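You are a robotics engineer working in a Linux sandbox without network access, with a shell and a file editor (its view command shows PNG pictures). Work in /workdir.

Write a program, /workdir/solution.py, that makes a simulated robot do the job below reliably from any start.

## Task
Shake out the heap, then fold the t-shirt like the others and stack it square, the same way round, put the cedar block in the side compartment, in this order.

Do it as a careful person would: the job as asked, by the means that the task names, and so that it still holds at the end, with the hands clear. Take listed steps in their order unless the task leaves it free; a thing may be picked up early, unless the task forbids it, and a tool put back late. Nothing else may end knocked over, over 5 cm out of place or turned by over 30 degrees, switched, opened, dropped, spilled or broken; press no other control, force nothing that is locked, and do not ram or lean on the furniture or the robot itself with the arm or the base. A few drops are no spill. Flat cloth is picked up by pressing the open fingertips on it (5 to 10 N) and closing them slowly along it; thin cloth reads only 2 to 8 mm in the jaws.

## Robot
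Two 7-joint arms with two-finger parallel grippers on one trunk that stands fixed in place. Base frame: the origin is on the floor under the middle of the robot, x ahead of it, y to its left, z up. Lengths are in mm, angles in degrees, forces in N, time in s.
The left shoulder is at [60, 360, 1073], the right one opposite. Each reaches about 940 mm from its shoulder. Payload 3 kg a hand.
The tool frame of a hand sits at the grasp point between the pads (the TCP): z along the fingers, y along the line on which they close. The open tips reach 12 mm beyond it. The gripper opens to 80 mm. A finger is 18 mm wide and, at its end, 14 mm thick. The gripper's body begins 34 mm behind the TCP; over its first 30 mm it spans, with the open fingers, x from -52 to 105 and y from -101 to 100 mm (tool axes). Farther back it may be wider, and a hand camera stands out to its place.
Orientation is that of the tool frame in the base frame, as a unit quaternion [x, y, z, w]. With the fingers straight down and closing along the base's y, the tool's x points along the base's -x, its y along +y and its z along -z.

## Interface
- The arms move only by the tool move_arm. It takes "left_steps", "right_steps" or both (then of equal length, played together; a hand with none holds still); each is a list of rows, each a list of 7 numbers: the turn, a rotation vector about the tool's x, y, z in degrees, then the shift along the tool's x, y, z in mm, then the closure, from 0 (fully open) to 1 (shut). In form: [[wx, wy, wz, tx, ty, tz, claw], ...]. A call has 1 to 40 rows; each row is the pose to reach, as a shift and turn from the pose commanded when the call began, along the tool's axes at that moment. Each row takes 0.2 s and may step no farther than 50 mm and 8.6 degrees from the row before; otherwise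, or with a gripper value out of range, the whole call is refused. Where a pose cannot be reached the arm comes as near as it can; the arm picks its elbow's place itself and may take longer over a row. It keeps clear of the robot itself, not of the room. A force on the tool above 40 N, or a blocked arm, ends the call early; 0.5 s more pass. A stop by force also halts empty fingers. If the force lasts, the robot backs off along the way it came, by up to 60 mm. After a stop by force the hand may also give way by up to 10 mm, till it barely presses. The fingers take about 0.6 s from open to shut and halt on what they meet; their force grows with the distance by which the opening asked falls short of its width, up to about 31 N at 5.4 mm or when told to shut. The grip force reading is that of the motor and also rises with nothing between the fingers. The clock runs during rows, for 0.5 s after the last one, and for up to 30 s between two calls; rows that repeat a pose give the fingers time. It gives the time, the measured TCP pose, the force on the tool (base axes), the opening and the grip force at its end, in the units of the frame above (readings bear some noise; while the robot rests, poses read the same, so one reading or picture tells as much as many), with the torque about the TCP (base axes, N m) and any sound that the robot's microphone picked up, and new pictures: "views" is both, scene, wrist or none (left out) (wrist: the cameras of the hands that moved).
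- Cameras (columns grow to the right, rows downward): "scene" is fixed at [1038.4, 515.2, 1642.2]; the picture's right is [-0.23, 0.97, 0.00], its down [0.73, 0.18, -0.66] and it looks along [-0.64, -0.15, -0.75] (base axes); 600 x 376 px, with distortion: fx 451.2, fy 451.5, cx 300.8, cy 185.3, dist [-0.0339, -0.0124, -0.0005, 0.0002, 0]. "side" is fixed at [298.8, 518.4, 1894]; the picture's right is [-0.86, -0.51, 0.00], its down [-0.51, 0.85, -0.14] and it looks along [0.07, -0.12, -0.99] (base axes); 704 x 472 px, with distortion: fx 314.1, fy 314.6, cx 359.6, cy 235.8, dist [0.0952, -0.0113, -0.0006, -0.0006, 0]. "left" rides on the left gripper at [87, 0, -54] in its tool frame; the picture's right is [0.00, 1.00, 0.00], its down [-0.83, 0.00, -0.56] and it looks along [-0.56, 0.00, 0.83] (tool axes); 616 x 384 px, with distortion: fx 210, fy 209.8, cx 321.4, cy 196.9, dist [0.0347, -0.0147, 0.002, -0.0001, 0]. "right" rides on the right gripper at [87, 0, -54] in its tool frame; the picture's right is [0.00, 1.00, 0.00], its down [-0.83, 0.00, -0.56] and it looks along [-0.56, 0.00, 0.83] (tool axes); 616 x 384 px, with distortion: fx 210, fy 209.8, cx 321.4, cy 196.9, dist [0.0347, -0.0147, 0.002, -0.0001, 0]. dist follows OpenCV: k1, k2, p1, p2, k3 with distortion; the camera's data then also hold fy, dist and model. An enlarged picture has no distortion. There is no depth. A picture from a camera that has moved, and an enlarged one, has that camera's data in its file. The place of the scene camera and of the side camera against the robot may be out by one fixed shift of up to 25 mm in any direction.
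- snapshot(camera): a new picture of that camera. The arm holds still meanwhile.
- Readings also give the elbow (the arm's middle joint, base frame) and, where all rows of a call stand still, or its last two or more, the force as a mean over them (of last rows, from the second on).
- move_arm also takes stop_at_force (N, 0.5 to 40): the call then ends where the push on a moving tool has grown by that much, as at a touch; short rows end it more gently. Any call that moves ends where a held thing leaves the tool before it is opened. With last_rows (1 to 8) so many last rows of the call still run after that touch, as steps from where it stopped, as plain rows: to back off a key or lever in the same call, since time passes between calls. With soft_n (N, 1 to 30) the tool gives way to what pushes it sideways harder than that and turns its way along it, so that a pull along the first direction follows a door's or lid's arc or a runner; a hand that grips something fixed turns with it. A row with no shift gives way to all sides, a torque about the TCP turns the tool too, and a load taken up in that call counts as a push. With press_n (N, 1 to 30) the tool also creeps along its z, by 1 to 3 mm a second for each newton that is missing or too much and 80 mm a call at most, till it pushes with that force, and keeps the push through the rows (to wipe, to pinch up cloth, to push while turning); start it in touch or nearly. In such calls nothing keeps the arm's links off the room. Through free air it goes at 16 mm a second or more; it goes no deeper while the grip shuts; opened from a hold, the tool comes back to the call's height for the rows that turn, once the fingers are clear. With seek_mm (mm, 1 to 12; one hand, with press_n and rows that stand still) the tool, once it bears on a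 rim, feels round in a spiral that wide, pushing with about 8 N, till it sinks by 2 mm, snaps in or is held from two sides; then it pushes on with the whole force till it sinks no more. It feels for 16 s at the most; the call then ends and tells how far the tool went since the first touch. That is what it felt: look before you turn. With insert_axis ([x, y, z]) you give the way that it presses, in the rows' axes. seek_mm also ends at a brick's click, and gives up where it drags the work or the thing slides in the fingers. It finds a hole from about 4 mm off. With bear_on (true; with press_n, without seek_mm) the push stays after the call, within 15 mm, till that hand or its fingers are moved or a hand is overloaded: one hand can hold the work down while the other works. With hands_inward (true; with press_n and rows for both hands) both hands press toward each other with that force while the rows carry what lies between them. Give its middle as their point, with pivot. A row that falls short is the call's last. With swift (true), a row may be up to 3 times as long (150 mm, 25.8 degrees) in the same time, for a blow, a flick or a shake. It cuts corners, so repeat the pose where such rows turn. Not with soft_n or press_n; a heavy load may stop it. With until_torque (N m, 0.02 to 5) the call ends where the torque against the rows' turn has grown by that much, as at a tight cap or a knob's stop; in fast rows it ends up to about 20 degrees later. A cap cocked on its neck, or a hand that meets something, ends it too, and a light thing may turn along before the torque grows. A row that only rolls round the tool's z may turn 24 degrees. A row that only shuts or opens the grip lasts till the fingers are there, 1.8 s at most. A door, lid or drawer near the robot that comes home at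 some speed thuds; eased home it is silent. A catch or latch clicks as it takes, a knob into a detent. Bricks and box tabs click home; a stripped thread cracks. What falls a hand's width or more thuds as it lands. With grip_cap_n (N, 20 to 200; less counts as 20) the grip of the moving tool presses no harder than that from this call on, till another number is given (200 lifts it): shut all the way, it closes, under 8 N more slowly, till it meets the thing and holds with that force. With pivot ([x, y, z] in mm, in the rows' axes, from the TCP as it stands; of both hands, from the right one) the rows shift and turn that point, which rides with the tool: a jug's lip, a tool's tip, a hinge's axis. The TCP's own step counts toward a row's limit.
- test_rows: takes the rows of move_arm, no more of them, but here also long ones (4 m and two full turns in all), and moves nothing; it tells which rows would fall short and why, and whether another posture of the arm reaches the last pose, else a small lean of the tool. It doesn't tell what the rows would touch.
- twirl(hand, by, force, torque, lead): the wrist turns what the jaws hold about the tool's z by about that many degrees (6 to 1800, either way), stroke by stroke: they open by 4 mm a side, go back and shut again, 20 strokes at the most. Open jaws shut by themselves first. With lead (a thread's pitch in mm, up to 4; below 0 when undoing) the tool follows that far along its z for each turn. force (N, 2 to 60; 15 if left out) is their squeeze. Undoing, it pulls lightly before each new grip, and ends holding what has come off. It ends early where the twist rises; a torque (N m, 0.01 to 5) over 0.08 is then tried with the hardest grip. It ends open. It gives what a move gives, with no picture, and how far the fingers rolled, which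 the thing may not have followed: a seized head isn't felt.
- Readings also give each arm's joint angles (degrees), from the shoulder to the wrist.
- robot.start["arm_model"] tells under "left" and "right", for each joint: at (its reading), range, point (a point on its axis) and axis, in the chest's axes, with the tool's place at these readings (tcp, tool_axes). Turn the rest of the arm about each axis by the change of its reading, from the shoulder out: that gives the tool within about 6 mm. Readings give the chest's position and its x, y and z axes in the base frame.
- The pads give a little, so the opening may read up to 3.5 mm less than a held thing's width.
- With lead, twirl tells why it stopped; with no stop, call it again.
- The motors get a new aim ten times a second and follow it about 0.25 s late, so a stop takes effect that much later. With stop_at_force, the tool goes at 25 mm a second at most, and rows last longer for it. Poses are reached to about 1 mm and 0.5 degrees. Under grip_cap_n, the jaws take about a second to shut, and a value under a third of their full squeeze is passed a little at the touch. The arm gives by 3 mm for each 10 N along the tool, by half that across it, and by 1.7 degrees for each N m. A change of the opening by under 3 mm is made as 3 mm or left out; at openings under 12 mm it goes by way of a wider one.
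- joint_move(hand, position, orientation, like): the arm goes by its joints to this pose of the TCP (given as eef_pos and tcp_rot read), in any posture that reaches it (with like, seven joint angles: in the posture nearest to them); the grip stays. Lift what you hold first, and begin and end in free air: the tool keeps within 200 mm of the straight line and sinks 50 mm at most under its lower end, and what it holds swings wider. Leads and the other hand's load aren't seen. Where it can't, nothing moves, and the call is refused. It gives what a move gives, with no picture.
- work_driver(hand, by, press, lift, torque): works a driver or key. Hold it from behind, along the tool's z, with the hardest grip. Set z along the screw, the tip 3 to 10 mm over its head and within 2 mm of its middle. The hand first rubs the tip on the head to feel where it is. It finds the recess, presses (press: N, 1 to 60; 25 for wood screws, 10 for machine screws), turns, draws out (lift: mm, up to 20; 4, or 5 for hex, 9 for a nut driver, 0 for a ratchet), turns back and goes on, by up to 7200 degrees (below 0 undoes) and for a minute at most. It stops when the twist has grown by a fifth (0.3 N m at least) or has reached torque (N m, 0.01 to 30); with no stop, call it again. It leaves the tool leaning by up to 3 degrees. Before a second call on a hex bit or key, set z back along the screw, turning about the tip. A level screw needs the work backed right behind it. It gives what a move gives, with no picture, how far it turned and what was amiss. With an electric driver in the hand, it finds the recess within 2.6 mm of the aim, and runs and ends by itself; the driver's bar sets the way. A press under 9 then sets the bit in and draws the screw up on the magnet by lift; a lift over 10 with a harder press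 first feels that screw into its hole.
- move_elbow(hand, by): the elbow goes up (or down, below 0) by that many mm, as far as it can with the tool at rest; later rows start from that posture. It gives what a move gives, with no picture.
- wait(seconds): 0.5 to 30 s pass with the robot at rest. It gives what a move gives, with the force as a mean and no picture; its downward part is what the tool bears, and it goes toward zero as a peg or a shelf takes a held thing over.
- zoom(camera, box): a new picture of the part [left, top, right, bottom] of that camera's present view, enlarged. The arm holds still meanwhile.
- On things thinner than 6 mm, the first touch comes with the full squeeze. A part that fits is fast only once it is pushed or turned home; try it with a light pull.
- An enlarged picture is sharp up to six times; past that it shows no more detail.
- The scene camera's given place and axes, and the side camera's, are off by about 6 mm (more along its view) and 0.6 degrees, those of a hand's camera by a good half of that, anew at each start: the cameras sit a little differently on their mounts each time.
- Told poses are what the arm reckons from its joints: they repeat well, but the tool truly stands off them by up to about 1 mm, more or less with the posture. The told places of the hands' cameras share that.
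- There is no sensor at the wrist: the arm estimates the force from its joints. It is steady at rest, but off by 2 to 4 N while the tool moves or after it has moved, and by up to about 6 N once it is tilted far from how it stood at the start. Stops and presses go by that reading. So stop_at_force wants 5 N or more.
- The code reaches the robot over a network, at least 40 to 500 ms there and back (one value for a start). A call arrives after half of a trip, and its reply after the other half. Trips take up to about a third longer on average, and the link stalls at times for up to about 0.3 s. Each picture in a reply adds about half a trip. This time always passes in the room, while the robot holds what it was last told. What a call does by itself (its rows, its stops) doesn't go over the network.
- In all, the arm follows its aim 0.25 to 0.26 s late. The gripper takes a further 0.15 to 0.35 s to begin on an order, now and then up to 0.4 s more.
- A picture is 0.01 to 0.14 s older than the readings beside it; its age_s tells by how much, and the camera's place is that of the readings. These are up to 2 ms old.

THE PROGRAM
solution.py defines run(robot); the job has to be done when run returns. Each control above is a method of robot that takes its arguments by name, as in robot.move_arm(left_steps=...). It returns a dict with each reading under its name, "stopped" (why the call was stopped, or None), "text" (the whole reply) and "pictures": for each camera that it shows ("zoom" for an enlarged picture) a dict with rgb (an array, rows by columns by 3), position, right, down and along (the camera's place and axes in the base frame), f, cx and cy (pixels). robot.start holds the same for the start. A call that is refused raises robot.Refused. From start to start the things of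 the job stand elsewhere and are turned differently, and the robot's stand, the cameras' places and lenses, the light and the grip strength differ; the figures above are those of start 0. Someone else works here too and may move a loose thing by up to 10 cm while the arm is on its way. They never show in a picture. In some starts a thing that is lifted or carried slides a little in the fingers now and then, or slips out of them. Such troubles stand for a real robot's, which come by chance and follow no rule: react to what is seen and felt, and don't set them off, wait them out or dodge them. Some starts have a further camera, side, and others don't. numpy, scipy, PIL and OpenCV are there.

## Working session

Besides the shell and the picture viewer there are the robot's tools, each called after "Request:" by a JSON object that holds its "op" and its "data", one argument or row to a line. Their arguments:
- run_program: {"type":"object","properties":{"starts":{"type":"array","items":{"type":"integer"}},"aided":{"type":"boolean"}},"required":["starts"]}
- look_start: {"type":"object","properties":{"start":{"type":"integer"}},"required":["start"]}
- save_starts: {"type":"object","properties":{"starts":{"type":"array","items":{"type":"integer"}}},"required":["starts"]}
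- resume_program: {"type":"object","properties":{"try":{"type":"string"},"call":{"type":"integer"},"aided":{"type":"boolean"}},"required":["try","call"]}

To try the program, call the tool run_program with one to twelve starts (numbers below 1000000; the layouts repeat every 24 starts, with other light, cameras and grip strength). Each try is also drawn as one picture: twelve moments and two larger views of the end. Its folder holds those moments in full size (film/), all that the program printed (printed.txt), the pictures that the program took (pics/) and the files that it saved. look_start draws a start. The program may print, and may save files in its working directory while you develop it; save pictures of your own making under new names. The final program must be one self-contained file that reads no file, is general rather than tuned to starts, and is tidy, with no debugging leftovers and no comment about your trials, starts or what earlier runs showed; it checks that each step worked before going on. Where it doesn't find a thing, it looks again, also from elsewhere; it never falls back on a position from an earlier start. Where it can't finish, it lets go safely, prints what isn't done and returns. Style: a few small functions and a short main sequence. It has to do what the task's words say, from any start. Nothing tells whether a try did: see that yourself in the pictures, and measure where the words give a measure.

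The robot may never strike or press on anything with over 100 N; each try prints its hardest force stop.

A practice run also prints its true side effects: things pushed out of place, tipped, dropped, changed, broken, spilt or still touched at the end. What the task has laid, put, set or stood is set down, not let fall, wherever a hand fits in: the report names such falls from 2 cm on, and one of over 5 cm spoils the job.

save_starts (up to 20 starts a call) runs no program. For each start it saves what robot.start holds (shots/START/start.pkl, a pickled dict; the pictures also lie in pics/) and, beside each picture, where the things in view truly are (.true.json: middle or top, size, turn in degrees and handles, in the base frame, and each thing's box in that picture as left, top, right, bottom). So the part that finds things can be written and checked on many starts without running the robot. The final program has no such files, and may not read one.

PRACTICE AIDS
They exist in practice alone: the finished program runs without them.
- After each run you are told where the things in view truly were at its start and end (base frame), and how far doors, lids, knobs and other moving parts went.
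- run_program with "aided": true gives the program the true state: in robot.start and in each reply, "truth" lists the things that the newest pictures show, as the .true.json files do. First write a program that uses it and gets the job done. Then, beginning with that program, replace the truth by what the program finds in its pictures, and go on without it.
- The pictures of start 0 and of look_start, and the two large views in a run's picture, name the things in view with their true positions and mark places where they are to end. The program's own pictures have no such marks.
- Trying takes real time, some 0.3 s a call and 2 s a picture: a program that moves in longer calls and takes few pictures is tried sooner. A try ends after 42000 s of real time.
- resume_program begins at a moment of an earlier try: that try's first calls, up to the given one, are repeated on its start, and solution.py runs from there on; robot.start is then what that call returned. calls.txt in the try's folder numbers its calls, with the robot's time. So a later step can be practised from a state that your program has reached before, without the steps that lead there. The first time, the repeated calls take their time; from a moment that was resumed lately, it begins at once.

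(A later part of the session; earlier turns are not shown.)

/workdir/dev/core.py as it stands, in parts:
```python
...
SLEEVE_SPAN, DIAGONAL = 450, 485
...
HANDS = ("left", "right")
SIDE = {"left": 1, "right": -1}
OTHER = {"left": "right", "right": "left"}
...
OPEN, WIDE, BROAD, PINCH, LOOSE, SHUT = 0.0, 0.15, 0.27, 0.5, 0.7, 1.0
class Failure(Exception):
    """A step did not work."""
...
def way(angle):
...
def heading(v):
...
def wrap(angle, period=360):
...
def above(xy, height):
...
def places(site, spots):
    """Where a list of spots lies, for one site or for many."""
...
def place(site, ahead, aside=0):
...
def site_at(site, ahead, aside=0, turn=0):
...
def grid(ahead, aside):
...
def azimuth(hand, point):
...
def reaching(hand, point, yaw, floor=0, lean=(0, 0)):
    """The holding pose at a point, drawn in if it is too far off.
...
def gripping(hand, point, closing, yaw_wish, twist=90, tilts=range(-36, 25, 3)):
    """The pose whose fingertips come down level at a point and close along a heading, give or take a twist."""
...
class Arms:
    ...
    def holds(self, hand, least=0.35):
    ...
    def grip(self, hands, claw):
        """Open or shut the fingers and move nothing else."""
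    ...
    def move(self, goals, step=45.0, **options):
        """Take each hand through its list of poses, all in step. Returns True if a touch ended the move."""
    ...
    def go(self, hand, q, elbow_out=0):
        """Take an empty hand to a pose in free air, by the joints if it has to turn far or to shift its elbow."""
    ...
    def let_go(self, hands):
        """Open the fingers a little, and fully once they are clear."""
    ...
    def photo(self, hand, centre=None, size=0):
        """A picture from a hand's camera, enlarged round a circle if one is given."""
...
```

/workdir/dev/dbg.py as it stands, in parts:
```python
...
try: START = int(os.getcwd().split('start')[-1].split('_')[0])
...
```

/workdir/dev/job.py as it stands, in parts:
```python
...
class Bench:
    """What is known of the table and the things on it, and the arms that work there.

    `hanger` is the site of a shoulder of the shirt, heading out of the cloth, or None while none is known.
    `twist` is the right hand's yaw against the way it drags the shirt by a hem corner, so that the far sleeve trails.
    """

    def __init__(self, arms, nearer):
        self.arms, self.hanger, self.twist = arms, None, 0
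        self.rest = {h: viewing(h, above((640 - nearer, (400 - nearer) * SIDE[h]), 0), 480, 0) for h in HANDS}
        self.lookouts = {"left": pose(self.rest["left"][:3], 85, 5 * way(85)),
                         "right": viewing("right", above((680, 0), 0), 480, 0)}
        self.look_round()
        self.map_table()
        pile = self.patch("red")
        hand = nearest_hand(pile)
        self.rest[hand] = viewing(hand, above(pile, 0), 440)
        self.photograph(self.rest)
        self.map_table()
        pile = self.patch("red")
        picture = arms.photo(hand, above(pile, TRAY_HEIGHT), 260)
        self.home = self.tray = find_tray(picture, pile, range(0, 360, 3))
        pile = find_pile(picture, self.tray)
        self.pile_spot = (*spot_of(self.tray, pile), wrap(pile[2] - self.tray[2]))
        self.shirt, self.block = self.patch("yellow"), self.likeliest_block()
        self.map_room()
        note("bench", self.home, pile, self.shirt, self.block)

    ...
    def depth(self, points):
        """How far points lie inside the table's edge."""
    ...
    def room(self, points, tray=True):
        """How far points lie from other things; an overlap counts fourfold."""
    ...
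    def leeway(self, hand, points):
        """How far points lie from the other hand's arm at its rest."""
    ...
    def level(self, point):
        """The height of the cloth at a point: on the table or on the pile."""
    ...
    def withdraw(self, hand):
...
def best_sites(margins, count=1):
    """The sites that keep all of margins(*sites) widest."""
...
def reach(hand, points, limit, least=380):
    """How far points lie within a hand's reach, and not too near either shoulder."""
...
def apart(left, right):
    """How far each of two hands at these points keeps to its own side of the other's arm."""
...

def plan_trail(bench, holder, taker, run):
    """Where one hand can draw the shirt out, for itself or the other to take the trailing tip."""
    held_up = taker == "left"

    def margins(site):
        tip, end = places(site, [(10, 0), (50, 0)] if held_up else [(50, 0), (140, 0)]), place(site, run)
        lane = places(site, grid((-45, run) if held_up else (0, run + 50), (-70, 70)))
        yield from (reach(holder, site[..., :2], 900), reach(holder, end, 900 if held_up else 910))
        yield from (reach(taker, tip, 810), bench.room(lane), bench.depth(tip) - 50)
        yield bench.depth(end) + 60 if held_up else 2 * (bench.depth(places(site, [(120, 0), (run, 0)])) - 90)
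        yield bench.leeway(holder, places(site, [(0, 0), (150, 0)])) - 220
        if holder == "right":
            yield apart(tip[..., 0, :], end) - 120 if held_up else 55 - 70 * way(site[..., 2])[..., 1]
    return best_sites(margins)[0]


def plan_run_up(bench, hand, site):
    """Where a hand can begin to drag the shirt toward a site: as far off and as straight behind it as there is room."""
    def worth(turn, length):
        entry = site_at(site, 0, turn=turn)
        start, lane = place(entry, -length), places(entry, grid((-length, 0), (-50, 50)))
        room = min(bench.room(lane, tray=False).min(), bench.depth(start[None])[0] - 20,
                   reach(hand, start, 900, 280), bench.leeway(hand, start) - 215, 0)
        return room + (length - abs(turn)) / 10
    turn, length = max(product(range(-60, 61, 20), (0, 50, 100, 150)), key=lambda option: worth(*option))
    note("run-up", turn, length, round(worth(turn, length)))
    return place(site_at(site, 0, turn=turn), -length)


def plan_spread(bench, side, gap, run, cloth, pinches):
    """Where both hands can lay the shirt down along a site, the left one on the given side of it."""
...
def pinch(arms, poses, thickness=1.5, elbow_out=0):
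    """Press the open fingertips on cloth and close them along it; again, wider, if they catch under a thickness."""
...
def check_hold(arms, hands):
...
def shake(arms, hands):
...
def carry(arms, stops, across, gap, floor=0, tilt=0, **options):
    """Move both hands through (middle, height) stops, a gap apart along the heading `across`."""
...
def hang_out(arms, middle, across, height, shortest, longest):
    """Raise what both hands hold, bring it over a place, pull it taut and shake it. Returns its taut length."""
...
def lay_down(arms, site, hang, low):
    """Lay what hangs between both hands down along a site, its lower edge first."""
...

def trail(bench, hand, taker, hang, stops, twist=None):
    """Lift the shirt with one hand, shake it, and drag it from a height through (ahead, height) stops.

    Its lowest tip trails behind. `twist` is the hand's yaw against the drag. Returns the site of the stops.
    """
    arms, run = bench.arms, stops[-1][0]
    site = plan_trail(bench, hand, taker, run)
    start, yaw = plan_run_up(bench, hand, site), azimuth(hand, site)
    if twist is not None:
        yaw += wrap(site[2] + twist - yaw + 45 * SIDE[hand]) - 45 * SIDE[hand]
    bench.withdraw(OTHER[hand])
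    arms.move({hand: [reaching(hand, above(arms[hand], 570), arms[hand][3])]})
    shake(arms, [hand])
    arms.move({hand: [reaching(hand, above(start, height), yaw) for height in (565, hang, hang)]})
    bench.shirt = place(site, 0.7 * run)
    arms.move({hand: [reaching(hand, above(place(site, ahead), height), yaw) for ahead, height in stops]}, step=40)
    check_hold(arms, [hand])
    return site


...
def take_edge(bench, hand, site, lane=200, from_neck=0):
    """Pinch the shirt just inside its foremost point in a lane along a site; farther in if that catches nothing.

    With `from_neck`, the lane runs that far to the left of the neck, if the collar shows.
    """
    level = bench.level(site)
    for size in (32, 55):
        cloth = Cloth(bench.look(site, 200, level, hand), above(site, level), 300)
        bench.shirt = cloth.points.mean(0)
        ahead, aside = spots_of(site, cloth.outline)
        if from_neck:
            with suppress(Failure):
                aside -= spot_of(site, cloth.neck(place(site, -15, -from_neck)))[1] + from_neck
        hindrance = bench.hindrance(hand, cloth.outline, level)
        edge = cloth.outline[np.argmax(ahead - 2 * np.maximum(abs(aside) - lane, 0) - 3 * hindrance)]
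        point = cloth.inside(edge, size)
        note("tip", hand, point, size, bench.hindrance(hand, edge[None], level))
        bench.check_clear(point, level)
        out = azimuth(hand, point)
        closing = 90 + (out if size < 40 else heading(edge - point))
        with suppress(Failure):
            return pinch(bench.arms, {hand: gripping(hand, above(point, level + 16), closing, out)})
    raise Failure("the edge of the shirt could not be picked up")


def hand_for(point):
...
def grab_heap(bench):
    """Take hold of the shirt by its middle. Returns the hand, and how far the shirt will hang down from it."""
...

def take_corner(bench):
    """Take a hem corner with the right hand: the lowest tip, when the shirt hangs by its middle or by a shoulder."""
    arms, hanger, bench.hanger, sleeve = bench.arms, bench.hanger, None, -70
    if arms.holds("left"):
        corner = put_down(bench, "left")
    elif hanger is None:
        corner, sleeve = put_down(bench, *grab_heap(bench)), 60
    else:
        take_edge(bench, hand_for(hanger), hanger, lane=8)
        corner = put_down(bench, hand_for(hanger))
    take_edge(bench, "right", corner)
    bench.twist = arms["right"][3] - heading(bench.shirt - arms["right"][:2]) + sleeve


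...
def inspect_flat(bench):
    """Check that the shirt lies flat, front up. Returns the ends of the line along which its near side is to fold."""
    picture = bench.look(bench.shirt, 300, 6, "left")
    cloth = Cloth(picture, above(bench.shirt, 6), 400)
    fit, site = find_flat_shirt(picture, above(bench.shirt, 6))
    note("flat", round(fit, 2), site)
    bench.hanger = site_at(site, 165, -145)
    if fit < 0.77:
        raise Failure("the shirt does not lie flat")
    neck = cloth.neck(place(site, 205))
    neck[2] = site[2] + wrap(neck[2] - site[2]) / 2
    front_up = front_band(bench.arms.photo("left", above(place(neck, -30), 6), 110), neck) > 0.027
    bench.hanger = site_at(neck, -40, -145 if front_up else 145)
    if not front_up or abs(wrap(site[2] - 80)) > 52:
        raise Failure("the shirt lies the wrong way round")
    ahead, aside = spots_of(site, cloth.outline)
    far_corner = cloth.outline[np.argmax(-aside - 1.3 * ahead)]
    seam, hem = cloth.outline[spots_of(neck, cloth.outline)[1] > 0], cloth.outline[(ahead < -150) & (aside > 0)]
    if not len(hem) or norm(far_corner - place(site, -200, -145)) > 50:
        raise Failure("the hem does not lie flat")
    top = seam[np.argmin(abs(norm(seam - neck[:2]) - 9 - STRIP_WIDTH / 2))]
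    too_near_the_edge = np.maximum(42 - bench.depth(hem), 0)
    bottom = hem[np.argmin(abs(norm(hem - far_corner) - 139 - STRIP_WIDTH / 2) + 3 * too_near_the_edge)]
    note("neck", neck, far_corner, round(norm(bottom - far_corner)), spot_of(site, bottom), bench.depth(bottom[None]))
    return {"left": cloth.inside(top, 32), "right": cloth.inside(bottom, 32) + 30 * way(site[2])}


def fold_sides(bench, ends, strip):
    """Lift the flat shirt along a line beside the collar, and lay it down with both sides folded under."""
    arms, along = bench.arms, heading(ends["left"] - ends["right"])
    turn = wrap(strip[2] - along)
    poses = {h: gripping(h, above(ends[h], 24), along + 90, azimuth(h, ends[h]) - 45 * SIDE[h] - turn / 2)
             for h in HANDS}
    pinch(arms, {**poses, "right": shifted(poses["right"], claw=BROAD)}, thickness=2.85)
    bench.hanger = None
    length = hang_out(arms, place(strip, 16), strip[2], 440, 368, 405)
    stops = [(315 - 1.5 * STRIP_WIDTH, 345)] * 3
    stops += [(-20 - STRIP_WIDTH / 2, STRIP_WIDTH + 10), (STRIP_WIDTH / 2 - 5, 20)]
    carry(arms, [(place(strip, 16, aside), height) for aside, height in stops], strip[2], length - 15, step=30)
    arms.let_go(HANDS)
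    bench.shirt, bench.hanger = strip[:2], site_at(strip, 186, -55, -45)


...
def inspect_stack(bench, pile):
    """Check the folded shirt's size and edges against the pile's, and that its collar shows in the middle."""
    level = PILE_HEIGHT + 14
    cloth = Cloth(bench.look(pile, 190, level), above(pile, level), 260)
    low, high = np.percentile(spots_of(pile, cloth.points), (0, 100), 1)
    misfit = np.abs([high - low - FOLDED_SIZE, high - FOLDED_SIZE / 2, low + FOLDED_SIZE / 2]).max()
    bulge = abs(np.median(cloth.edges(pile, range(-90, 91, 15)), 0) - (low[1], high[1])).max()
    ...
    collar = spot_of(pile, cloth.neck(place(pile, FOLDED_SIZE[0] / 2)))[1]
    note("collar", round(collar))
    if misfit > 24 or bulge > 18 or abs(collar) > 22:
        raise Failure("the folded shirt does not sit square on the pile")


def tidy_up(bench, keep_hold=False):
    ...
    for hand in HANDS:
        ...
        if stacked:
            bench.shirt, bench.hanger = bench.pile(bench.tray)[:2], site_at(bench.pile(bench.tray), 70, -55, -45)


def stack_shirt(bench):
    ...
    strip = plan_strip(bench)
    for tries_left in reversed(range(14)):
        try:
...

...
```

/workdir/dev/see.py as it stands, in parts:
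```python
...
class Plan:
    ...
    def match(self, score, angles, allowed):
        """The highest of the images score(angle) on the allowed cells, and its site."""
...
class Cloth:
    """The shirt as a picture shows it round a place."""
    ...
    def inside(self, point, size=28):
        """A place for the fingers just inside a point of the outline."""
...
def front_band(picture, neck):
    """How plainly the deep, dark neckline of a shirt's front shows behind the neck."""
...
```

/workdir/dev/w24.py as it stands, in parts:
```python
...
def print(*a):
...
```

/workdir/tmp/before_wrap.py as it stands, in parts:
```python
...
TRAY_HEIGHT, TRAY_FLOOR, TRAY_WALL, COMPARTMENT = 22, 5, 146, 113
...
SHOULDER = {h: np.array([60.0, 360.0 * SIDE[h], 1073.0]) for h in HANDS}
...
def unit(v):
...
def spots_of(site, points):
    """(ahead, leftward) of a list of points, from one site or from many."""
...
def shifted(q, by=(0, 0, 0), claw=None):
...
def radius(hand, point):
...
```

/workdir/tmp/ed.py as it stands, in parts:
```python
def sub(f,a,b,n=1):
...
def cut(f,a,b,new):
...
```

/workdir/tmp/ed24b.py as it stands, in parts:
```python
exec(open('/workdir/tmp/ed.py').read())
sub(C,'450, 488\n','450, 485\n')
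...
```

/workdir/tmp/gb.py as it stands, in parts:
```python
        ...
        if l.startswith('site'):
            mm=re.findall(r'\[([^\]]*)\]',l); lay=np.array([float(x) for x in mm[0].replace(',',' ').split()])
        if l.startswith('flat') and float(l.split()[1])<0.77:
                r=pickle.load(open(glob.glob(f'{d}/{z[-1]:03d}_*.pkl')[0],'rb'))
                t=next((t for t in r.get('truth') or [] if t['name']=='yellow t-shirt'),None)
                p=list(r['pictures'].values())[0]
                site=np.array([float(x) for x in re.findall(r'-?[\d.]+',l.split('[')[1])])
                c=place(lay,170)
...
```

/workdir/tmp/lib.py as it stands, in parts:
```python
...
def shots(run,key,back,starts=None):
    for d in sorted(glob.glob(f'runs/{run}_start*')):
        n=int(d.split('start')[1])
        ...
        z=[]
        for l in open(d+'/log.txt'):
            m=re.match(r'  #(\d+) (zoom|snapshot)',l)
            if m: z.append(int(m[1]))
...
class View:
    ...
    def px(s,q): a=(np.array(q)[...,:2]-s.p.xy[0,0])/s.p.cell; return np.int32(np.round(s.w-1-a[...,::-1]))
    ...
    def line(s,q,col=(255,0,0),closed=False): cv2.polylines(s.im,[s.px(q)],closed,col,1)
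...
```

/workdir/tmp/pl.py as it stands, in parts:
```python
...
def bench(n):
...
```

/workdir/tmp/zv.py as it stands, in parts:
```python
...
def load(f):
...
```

View /workdir/tmp/a.png

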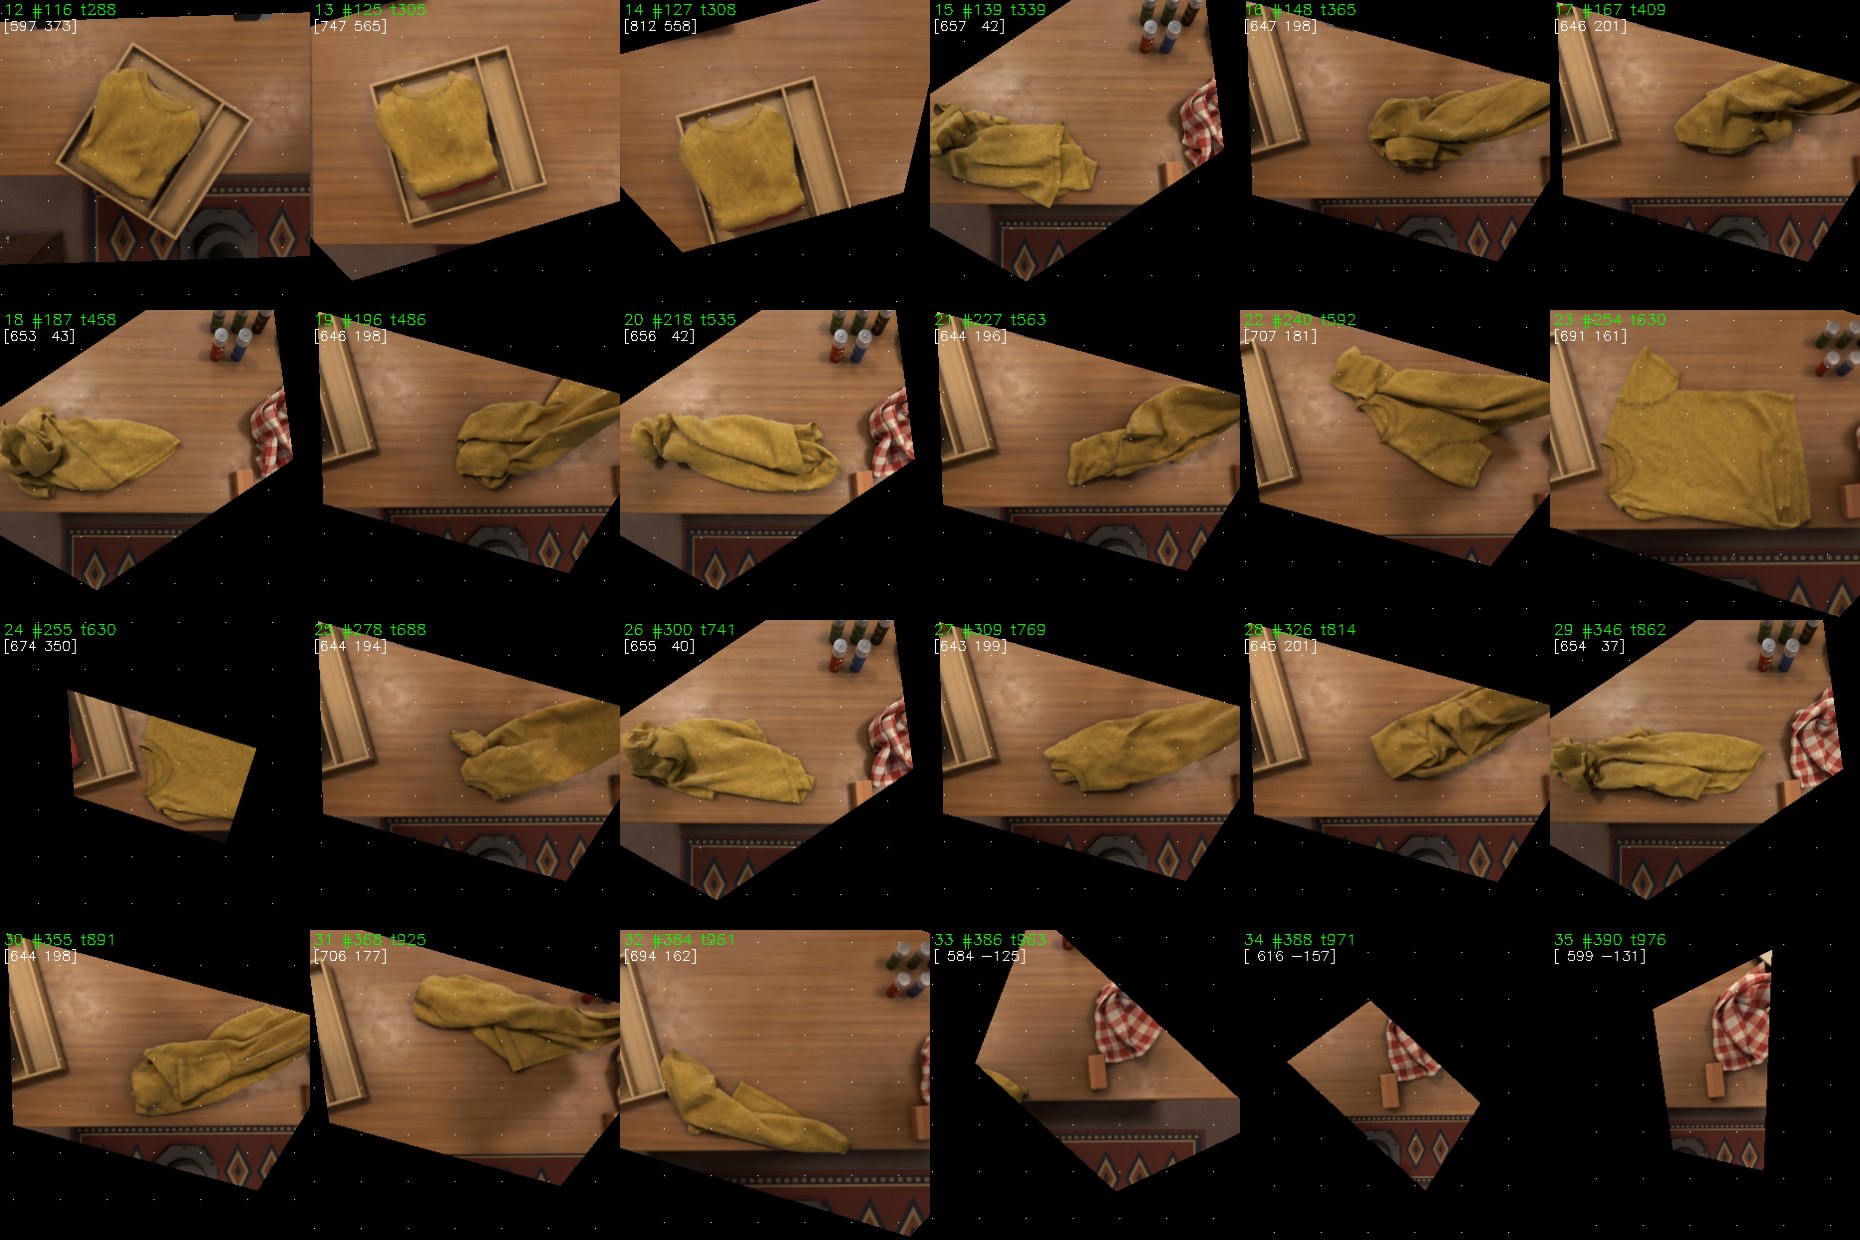

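```bash
cd /workdir && cat build.sh final.py && ls -t dev | head && cat dev/w24.py; cat tmp/fk2.py
```

```text
cd /workdir; cat dev/core.py dev/see.py dev/dbg.py dev/job.py $1 > solution.py
import re
s=''.join(open(f'/workdir/dev/{f}.py').read() for f in ('core','see','job'))
s=re.sub(r'(?m)^ *note\(.*\)\n','',s)
a='        best, margin = sites[order[0]], narrowest[:, order[0]]\n'; assert a in s
s=s.replace(a,'')
a='    return best\n\n\ndef reach('; assert a in s
s=s.replace(a,'    return sites[0]\n\n\ndef reach(')
a='''    scores = [max(np.median(plan.value(dark, places(neck, arc * (-depth, width) + (0, shift))))
               for width in (40, 45, 50, 55) for shift in (-6, 0, 6)) for depth in range(42, 74, 2)]
    return max(scores)
'''; assert a in s
s=s.replace(a,'''    return max(np.median(plan.value(dark, places(neck, arc * (-depth, width) + (0, shift))))
               for depth, width, shift in product(range(42, 74, 2), (40, 45, 50, 55), (-6, 0, 6)))
''')
assert 'note' not in s and 'traceback' not in s and 'truth' not in s
open('/workdir/solution.py','w').write(s)
final_026.py
job.py
see.py
w25t.py
core.py
job_024.py
see_024.py
core_024.py
w24.py
w23.py


PATIENCE_S = 850
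STOP_S = 450
TRIAL = {"on": False, "forced": False}
_run = run
_print = print
_inspect_stack = inspect_stack
_inspect_flat = inspect_flat
class Halt(BaseException):
    pass
def inspect_stack(bench, pile):
    _inspect_stack(bench, pile)
    note('STACK OK', bench.arms.reply['time'])
    _print('STACK OK', bench.arms.reply['time'])
def inspect_flat(bench):
    ends = _inspect_flat(bench)
    if TRIAL["on"] and not TRIAL["forced"] and START % 24 not in (0, 3) and bench.arms.reply['time'] < 200:
        TRIAL["forced"] = True
        raise Failure('forced')
    return ends
_call = Arms.call
def call(self, control, **arguments):
    if TRIAL["on"] and self.reply['time'] > STOP_S:
        raise Halt()
    return _call(self, control, **arguments)
Arms.call = call
def print(*a):
    note('PRINT', *a); _print(*a)
def run(robot):
    TRIAL["on"] = bool(robot.start.get("truth"))
    try:
        _run(Spy(robot))
    except Halt:
        note('HALT')
    except Exception:
        note('CRASH', traceback.format_exc()); _print(traceback.format_exc()[-600:])
import sys,os; sys.path[:0]=['/workdir','/workdir/tmp']
os.chdir('/workdir/tmp/w')
from fake import *
import glob,traceback,time
import solution as S
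from solution import *
from builtins import print
from o1 import frame
def pic(n,k): return list(pickle.load(open(sorted(glob.glob(f'/workdir/runs/014_start{n}/{k:03d}_*.pkl'))[0],'rb'))['pictures'].values())[0]
class F(Fake):
    def __init__(s,n):
        st=pickle.load(open(f'/workdir/shots/{n%24}/start.pkl','rb')); Fake.__init__(s,st,None); s.q=[pic(n,k) for k in(1,2,4,5,7,8,10,11,12)]; s.worst=[0,999,0,0]; s.big=False; s.arms=None
    def nxt(s): return s.q.pop(0) if len(s.q)>1 else s.q[0]
    def snapshot(s,camera): return dict(pictures={camera:s.nxt()})
    def zoom(s,camera,box): return dict(pictures={'zoom':s.nxt()})
    def move_arm(s,**k):
        r=Fake.move_arm(s,**k); r['stopped']=None
        if s.big:
            for h in HANDS:
                if s.st[h+'_opening']<5: s.st[h+'_opening']=r[h+'_opening']=70
        if len(s.q)==1:
          A=s.arms; old=A.reply; A.reply=r
          s.worst=[max(s.worst[0],*[span(h,A[h]) for h in HANDS]),min(s.worst[1],norm(A['left'][:3]-A['right'][:3])),min(s.worst[2],*[r[h+'_joint angles'][6] for h in HANDS]),max(s.worst[3],*[r[h+'_joint angles'][6] for h in HANDS])]; A.reply=old
          if V: print('   ',*[np.int32(A2) for A2 in (Arms.__getitem__(type('x',(),dict(reply=r,claw=A.claw)),h) for h in HANDS)])
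        return r
V=os.environ.get('V')
out=[]
real={k:getattr(S,k,None) for k in('find_tray','find_pile','carry','Cloth','lay_down','take_edge','fold_sides','fold_onto_pile','stow_block','Arms','Spy','Bench')}
def shape(site,poly):
    c=real['Cloth'].__new__(real['Cloth']); P=places(site,poly); o=P.min(0)-10
    m=cv2.fillPoly(np.zeros((600,600),np.uint8),[np.int32((P-o)/1.5)],1)
    e=cv2.findContours(m,cv2.RETR_EXTERNAL,cv2.CHAIN_APPROX_NONE)[0][0][:,0]
    c.points=np.argwhere(m)[:,::-1]*1.5+o; c.outline=e*1.5+o; return c
sym=lambda p:p+[(a,-b) for a,b in p[::-1]]
FLAT=sym([(190,0),(210,52),(160,220),(70,220),(50,150),(-205,150)]); STRIP=sym([(195,0),(215,52),(200,90),(-200,90)]); PACK=sym([(90,0),(112,52),(100,92),(-112,92)])
for n in map(int,sys.argv[1:]):
    out.clear(); t0=time.time(); st={}; TA=[int(x) for x in os.environ.get("TAUT","500").split(",")]
    for k,v in real.items(): setattr(S,k,v)
    k,o,a,ax=frame(n); R=F(n)
    def note(*x):
        if x[0]=='site':
            s=x[1].reshape(-1,3); out.append('  '+' '.join(str(np.int32([*((q[:2]-o)@ax.T)[::-1],wrap(q[2]-a)])) for q in s)+f' {x[2].min()} {x[2].clip(-99,99)}')
        elif x[0] not in('blocks','tray','tip','taut'): out.append(' '.join(str(y) for y in x))
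    S.note=note; S.Spy=lambda r:r
    def arms_(r): R.arms=real['Arms'](r); return R.arms
    S.Arms=arms_
    def bench_(arms,nearer):
        b=st['b']=real['Bench'](arms,nearer); S.find_tray=lambda p,near,ang: near; S.find_pile=lambda p,t: b.pile(t); return b
    S.Bench=bench_
    def take_edge(bench,hand,site,lane=200,from_neck=0):
        bench.look(site,200,8,hand); bench.shirt=place(site,-150); p=place(site,25); o_=azimuth(hand,p); pinch(bench.arms,{hand:gripping(hand,above(p,24),o_+90,o_)})
    S.take_edge=take_edge
    def carry(arms,stops,across,gap,*a,**k):
        if 'stop_at_force' in k: gap=(TA.pop(0) if len(TA)>1 else TA[0]) if gap==510 else {430:385}.get(gap,gap-25)
        real['carry'](arms,stops,across,gap,*a,**k)
    S.carry=carry
    def lay(arms,site,hang,low):
        real['lay_down'](arms,site,hang,low)
        if low<50: st['shape']=(np.array([*place(site,170),site[2]-90]),FLAT)
    S.lay_down=lay
    def fs(b,ends,strip): real['fold_sides'](b,ends,strip); st['shape']=(strip,STRIP)
    def fp(b,fold,pile):
        real['fold_onto_pile'](b,fold,pile); st['shape']=(pile,PACK)
    def sb(b): R.big=True; out.append(f'route {block_route(b)}'); real['stow_block'](b)
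    S.fold_sides=fs; S.fold_onto_pile=fp; S.stow_block=sb
    S.find_flat_shirt=lambda p,near:(.8,st['shape'][0]); S.front_band=lambda *a:.05
    S.Cloth=lambda p,c,s: shape(*st['shape']) if 'shape' in st else shape(np.array([*st['b'].shirt,0]),sym([(105,105),(-105,105)]))
    S.find_block0=None; S.locate_block=lambda b,h,H,yaw=None:(b.arms.go(h,viewing(h,above(b.block,22),H,yaw)),b.block)[1]
    try: S.run(R)
    except Exception: out.append(traceback.format_exc()[-700:])
    print(n,k,'sim',round(R.t),'cpu',round(time.time()-t0),'worst',np.int32(R.worst)); print('\n'.join(out))
```

```bash
cd /workdir && cp dev/job.py dev/job_026.py && cp dev/core.py dev/core_026.py && cp dev/see.py dev/see_026.py && cat dev/dbg.py && cat > tmp/ed27.py <<'E'
exec(open('/workdir/tmp/ed.py').read())
sub(J,'''    `hanger` is the site of a shoulder of the shirt, heading out of the cloth, or None while none is known.
    `twist` is the right hand's yaw against the way it drags the shirt by a hem corner, so that the far sleeve trails.
''','''    `hanger` is the site of the shirt's far sleeve or shoulder, heading out of the cloth, or None while it is unknown.
    `twist` is a hand's yaw against the way it drags the tip that it last took, so that the opposite tip trails freely.
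''')
cut(J,'def plan_trail(','def plan_run_up(','''def plan_trail(bench, holder, run, held_up):
    """Where one hand can draw the shirt out, for the other to take its tip, or for the right one once it is let go."""
    taker = OTHER[holder] if held_up else "right"

    def margins(site):
        tip, end = places(site, [(10, 0), (50, 0)] if held_up else [(50, 0), (140, 0)]), place(site, run)
        lane = places(site, grid((-45, run) if held_up else (0, run + 50), (-70, 70)))
        yield from (reach(holder, site[..., :2], 900), reach(holder, end, 900 if held_up else 910))
        yield from (reach(taker, tip, 810), bench.room(lane), bench.depth(tip) - 50)
        yield bench.depth(end) + 60 if held_up else 2 * (bench.depth(places(site, [(120, 0), (run, 0)])) - 90)
        yield bench.leeway(holder, places(site, [(0, 0), (150, 0)])) - 220
        if held_up:
            yield apart(**{taker: tip[..., 0, :], holder: end}) - 120
        elif holder == "right":
            yield 55 - 70 * way(site[..., 2])[..., 1]
    return best_sites(margins)[0]


''')
cut(J,'def trail(','def take_edge(','''def trail(bench, hand, hang, stops, held_up):
    """Lift the shirt with one hand, shake it, and drag it from a height through (ahead, height) stops.

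    Its lowest tip trails behind. Returns the site of the stops.
    """
    arms, run = bench.arms, stops[-1][0]
    site = plan_trail(bench, hand, run, held_up)
    start, yaw = plan_run_up(bench, hand, site), azimuth(hand, site)
    if held_up:
        yaw += wrap(site[2] + bench.twist - yaw + 45 * SIDE[hand]) - 45 * SIDE[hand]
    bench.withdraw(OTHER[hand])
    arms.move({hand: [reaching(hand, above(arms[hand], 570), arms[hand][3])]})
    shake(arms, [hand])
    arms.move({hand: [reaching(hand, above(start, height), yaw) for height in (565, hang, hang)]})
    bench.shirt = place(site, 0.7 * run)
    arms.move({hand: [reaching(hand, above(place(site, ahead), height), yaw) for ahead, height in stops]}, step=40)
    check_hold(arms, [hand])
    return site


def put_down(bench, hand, hang=470):
    """Shake the shirt with the hand that holds it, drag it straight and let go. Returns the site of its lowest tip."""
    site = trail(bench, hand, hang, [(150, hang - 80), (350, max(hang - 215, 30)), (350, 30)], held_up=False)
    bench.arms.let_go([hand])
    return site_at(site, 120, turn=180)


''')
sub(J,'''            return pinch(bench.arms, {hand: gripping(hand, above(point, level + 16), closing, out)})
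''','''            pinch(bench.arms, {hand: gripping(hand, above(point, level + 16), closing, out)})
            bench.twist = bench.arms[hand][3] - heading(bench.shirt - bench.arms[hand][:2]) + 60
            return
''')
cut(J,'def take_corner(','def inspect_flat(','''def take_hold(bench):
    """Take the far sleeve if it is known; else a hem corner: the lowest tip, when the shirt hangs by its middle."""
    hanger, bench.hanger = bench.hanger, None
    if hanger is None:
        take_edge(bench, "right", put_down(bench, *grab_heap(bench)))
    else:
        take_edge(bench, "left", hanger)


def stretch_diagonal(bench, site):
    """Pull the shirt taut over a site, between a hem corner in the right hand and the far sleeve in the left one.

    The hand that holds one of the two trails the shirt, and the other takes the trailing tip. If the shirt comes out
    short, only that new hold is kept for the next try.
    """
    arms, middle, across = bench.arms, place(site, 100), site[2] + 90
    holder = "right" if arms.holds("right") else "left"
    lane = trail(bench, holder, 475, [(60, 460), (330, 210)], held_up=True)
    take_edge(bench, OTHER[holder], site_at(lane, 50, turn=180))
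    if hang_out(arms, middle, across, 430, SLEEVE_SPAN, 510) <= DIAGONAL:
        carry(arms, [(middle, 520)], across, 300)
        arms.grip([holder], OPEN)
        raise Failure("the hands did not get opposite corners")


def lay_flat(bench):
    """Shake the shirt out and lay it flat: from a hem corner and the far sleeve, then from the near shoulder."""
    arms = bench.arms
    if not any(arms.holds(h) for h in HANDS):
        take_hold(bench)
    bench.hanger = None
    site = plan_spread(bench, 1, 480, 200, grid((10, 120), (-110, 90)) + grid((120, 210), (-230, 220)),
                       {"left": (40, 20)})
    stretch_diagonal(bench, site)
    lay_down(arms, site, 325, 125)
    arms.let_go(["left"])
    take_edge(bench, "left", site_at(site, 80, 20, 180), lane=8, from_neck=100)
    site = plan_spread(bench, -1, 385, 323, grid((25, 325), (-205, 200)) + grid((-15, 25), (-190, -50)),
                       {"left": (260, -190), "right": (265, 165)})
    hang_out(arms, place(site, 160), site[2] - 90, 470, 365, 430)
    lay_down(arms, site, 345, 22)
    arms.let_go(HANDS)
    bench.shirt, bench.hanger = place(site, 170), site_at(site, 80, -110, 200)


''')
sub(J,'''    bench.hanger = site_at(site, 165, -145)
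    if fit < 0.77:
        raise Failure("the shirt does not lie flat")
''','''    if fit < 0.77:
        raise Failure("the shirt does not lie flat")
    bench.hanger = site_at(site, 110, -170, -65)
''')
sub(J,'''    front_up = front_band(bench.arms.photo("left", above(place(neck, -30), 6), 110), neck) > 0.027
    bench.hanger = site_at(neck, -40, -145 if front_up else 145)
    if not front_up or abs(wrap(site[2] - 80)) > 52:
''','''    if front_band(bench.arms.photo("left", above(place(neck, -30), 6), 110), neck) < 0.027:
        bench.hanger = site_at(site, 130, 130, 55)
        raise Failure("the shirt lies on its front")
    if abs(wrap(site[2] - 80)) > 52:
''')
sub(J,'site_at(strip, 186, -55, -45)','site_at(strip, 170, -55, -55)')
sub(J,'70, -55, -45)','70, -55, -50)')
sub(J,'misfit > 24 or bulge > 18 or abs(collar) > 22','misfit > 25 or bulge > 20 or abs(collar) > 25')
sub(J,'reversed(range(14))','reversed(range(20))')
E
cat tmp/ed.py; python3 tmp/ed27.py && diff dev/job_026.py dev/job.py | wc -l; awk 'length>120 && !/note\(/' dev/job.py
```

```text
# ---------------------------------------------------------------- development aids
import os, pickle, time, traceback
np.set_printoptions(precision=1, suppress=True, linewidth=200)
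LOG = open('log.txt', 'a')
def note(*a):
    LOG.write(' '.join(str(x) for x in a).replace('np.float32','').replace('np.float64','').replace('array','') + '\n'); LOG.flush()
try: START = int(os.getcwd().split('start')[-1].split('_')[0])
except ValueError: START = -1
FILM = True
class Spy:
    def __init__(s, robot):
        s.r = robot; s.start = robot.start; s.Refused = robot.Refused; s.n = 0; s.truth = {}; s.t0 = time.time()
    def __getattr__(s, name):
        def call(**k):
            s.n += 1
            rows = k.get('left_steps') or k.get('right_steps') or []
            if name == 'move_arm' and FILM and len(rows) > 2 and 'press_n' not in k and any(k.get(h + '_steps', [[0]])[0][-1] == 1 for h in HANDS): k['views'] = 'scene'
            r = getattr(s.r, name)(**k)
            for t in r.get('truth') or []: s.truth[t['name']] = t
            if r.get('pictures'):
                if 'views' not in k: pickle.dump({k2: v for k2, v in r.items()}, open(f'{s.n:03d}_{k.get("camera", "m")}{"z" if name == "zoom" else ""}.pkl', 'wb'))
                t = next((t for t in r.get('truth') or [] if t['name'] == 'yellow t-shirt'), None)
                note(f'  #{s.n} {name} {k.get("camera")}', *([np.int32(t['own_corners']).tolist(), np.int32(t['neck']), t['lies_open'], t['top_z']] if t else []))
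            if 'left_eef_pos' in r:
                rows = len(k.get('left_steps') or k.get('right_steps') or [])
                note(f'  #{s.n} t={r["time"]} ({time.time() - s.t0:.0f}) {rows or name}', *[f'{h[0].upper()}{np.round(r[h + "_eef_pos"]).astype(int)} F{np.round(r[h + "_ft_force"]).astype(int)} o{r[h + "_opening"]} j{np.round(r[h + "_joint angles"]).astype(int)}' for h in HANDS if h + '_steps' in k or k.get('hand') == h], (r['stopped'] or '')[:110], *[l[:160] for l in r['text'].splitlines() if 'short' in l or 'thud' in l or 'sound' in l])
            return r
        return call
def sub(f,a,b,n=1):
    s=open(f).read(); assert s.count(a)==n,(f,a,s.count(a)); open(f,'w').write(s.replace(a,b))
def cut(f,a,b,new):
    s=open(f).read(); i=s.index(a); j=s.index(b,i); open(f,'w').write(s[:i]+new+s[j:])
C,S,J='/workdir/dev/core.py','/workdir/dev/see.py','/workdir/dev/job.py'
144
```

```bash
cd /workdir/tmp && cat > gc.py <<'E'
from lib import *
ims=[]; W=260
def pick(cloth,site,lane=200):
    ahead, aside = spots_of(site, cloth.outline)
    hind=np.maximum(radius('left',cloth.outline)-812,0)
    edge = cloth.outline[np.argmax(ahead - 2 * np.maximum(abs(aside) - lane, 0) - 3 * hind)]
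    return cloth.inside(edge,32)
for run in ('023','024'):
  for d in sorted(glob.glob(f'runs/{run}_start*')):
    n=int(d.split('start')[1]); z=[]; lay=None; k=0
    L=open(d+'/log.txt').read().split('\n')
    for i,l in enumerate(L):
        m=re.match(r'  #(\d+) (zoom|snapshot)',l)
        if m: z.append(int(m[1]))
        if l.startswith('site'):
            mm=re.findall(r'\[([^\]]*)\]',l); lay=np.array([float(x) for x in mm[0].replace(',',' ').split()])
        if l.startswith('flat'):
                k+=1; F=float(l.split()[1])
                if k>1 and F>0.82 or run=='024' and n in (220,224,228,230) and k==1: continue
                r=pickle.load(open(glob.glob(f'{d}/{z[-1]:03d}_*.pkl')[0],'rb'))
                t=next((t for t in r.get('truth') or [] if t['name']=='yellow t-shirt'),None)
                p=list(r['pictures'].values())[0]
                site=np.array([float(x) for x in re.findall(r'-?[\d.]+',l.split('[')[1])])
                c=place(lay,170)
                v=View(p,above(c,6),330,2*W,'')
                cloth=Cloth(p,above(c,6),400)
                h=site_at(site,110,-170,-65) if F>=0.77 else site_at(lay,80,-110,200)
                q=pick(cloth,h)
                cv2.circle(v.im,v.px(q),9,(0,0,255),-1)
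                v.line(SHOULDER['left'][:2]+812*way(np.arange(-70,90,3)),(255,255,255))
                M=cv2.getRotationMatrix2D((v.w/2,v.w/2),180-lay[2],1)
                im=cv2.resize(cv2.warpAffine(v.im,M,(v.w,v.w)),(W,W),interpolation=cv2.INTER_AREA)
                cv2.putText(im,f'{n}({n%24})/{z[-1]} F{F}',(3,14),0,.5,(0,255,0),1)
                ims.append(im)
cols=7; print(len(ims))
while len(ims)%cols: ims.append(ims[0]*0)
cv2.imwrite('tmp/a.png',np.vstack([np.hstack(ims[i:i+cols]) for i in range(0,len(ims),cols)]))
E
python3 gc.py | tail
```

```text
32
```

View /workdir/tmp/a.png

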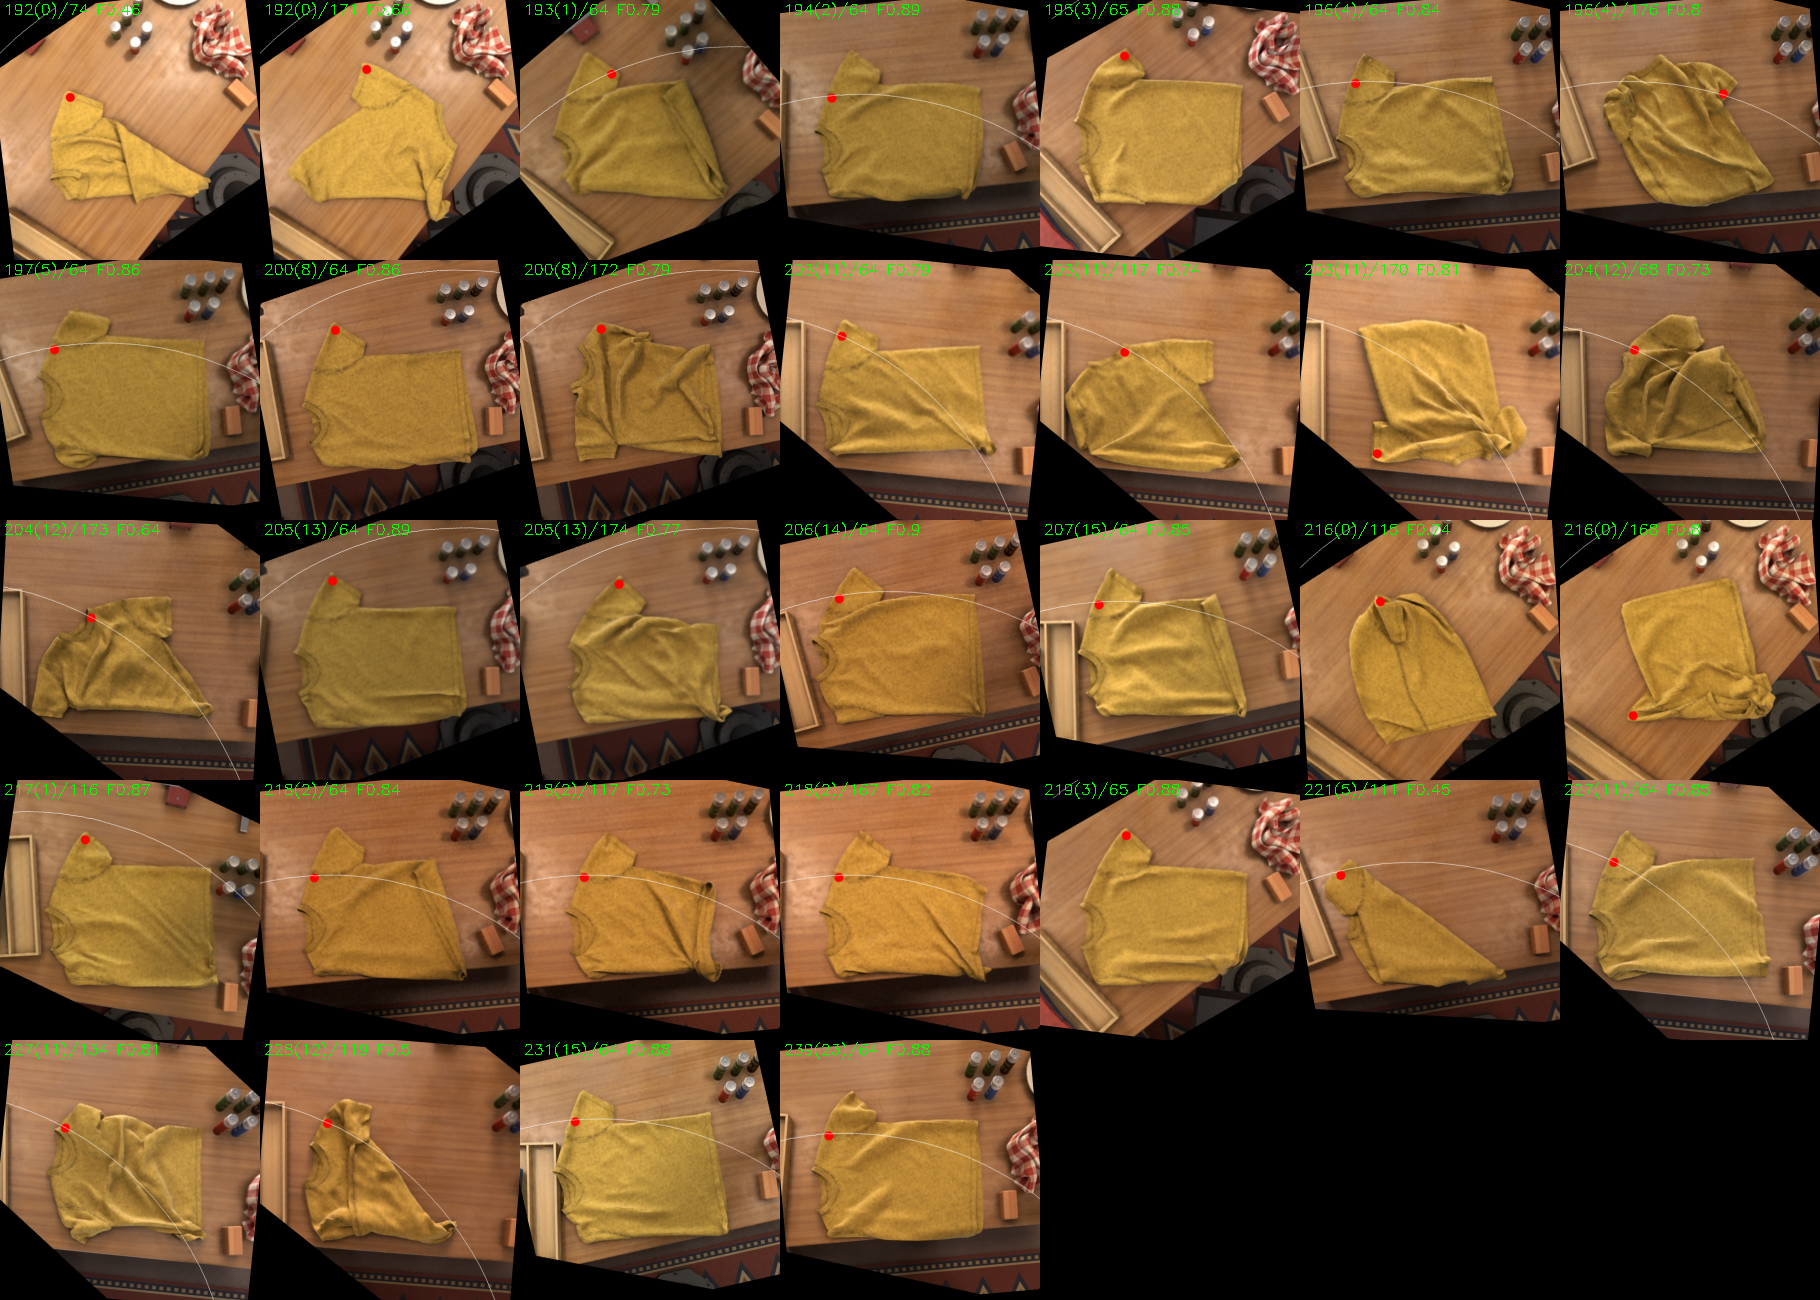

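```bash
cd /workdir && cat > tmp/ed27b.py <<'E'
exec(open('/workdir/tmp/ed.py').read())
cut(J,'def take_hold(','def stretch_diagonal(','''def take_sleeve(bench, site):
    """Take the sleeve at a site with the left hand. If that reaches only its shoulder, it draws it nearer first."""
    arms = bench.arms
    take_edge(bench, "left", site)
    if radius("left", arms["left"]) > 790 and bench.level(site) < TRAY_HEIGHT:
        nearer = -125 * unit(way(site[2]) + way(azimuth("left", site)))
        arms.move({"left": [shifted(arms["left"], (*nearer * share, 45)) for share in (0.3, 1)]}, step=30)
        arms.let_go(["left"])
        take_edge(bench, "left", site + (*nearer, 0))


''')
sub(J,'''    arms = bench.arms
    if not any(arms.holds(h) for h in HANDS):
        take_hold(bench)
    bench.hanger = None
''','''    arms, sleeve, bench.sleeve = bench.arms, bench.sleeve, None
    if sleeve is not None:
        take_sleeve(bench, sleeve)
    elif not any(arms.holds(h) for h in HANDS):
        take_edge(bench, "right", put_down(bench, *grab_heap(bench)))
''')
sub(J,'''    """Shake the shirt out and lay it flat: from a hem corner and the far sleeve, then from the near shoulder."""
''','''    """Shake the shirt out and lay it flat: held by a hem corner and the far sleeve, then by the near shoulder.

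    Where no sleeve is known, the hem corner is found as the lowest tip of the shirt hanging by its middle.
    """
''')
s=open(J).read().replace('bench.hanger','bench.sleeve').replace('self.hanger','self.sleeve').replace('`hanger`','`sleeve`'); open(J,'w').write(s)
E
python3 tmp/ed27b.py; grep -n 'hanger\|\.sleeve' dev/job.py; awk 'length>120 && !/note\(/' dev/job.py
```

```text
13:        self.arms, self.sleeve, self.twist = arms, None, 0
509:    arms, sleeve, bench.sleeve = bench.arms, bench.sleeve, None
525:    bench.shirt, bench.sleeve = place(site, 170), site_at(site, 80, -110, 200)
536:    bench.sleeve = site_at(site, 110, -170, -65)
540:        bench.sleeve = site_at(site, 130, 130, 55)
563:    bench.sleeve = None
569:    bench.shirt, bench.sleeve = strip[:2], site_at(strip, 170, -55, -55)
594:    bench.sleeve = None
632:            bench.shirt, bench.sleeve = bench.pile(bench.tray)[:2], site_at(bench.pile(bench.tray), 70, -55, -50)
```

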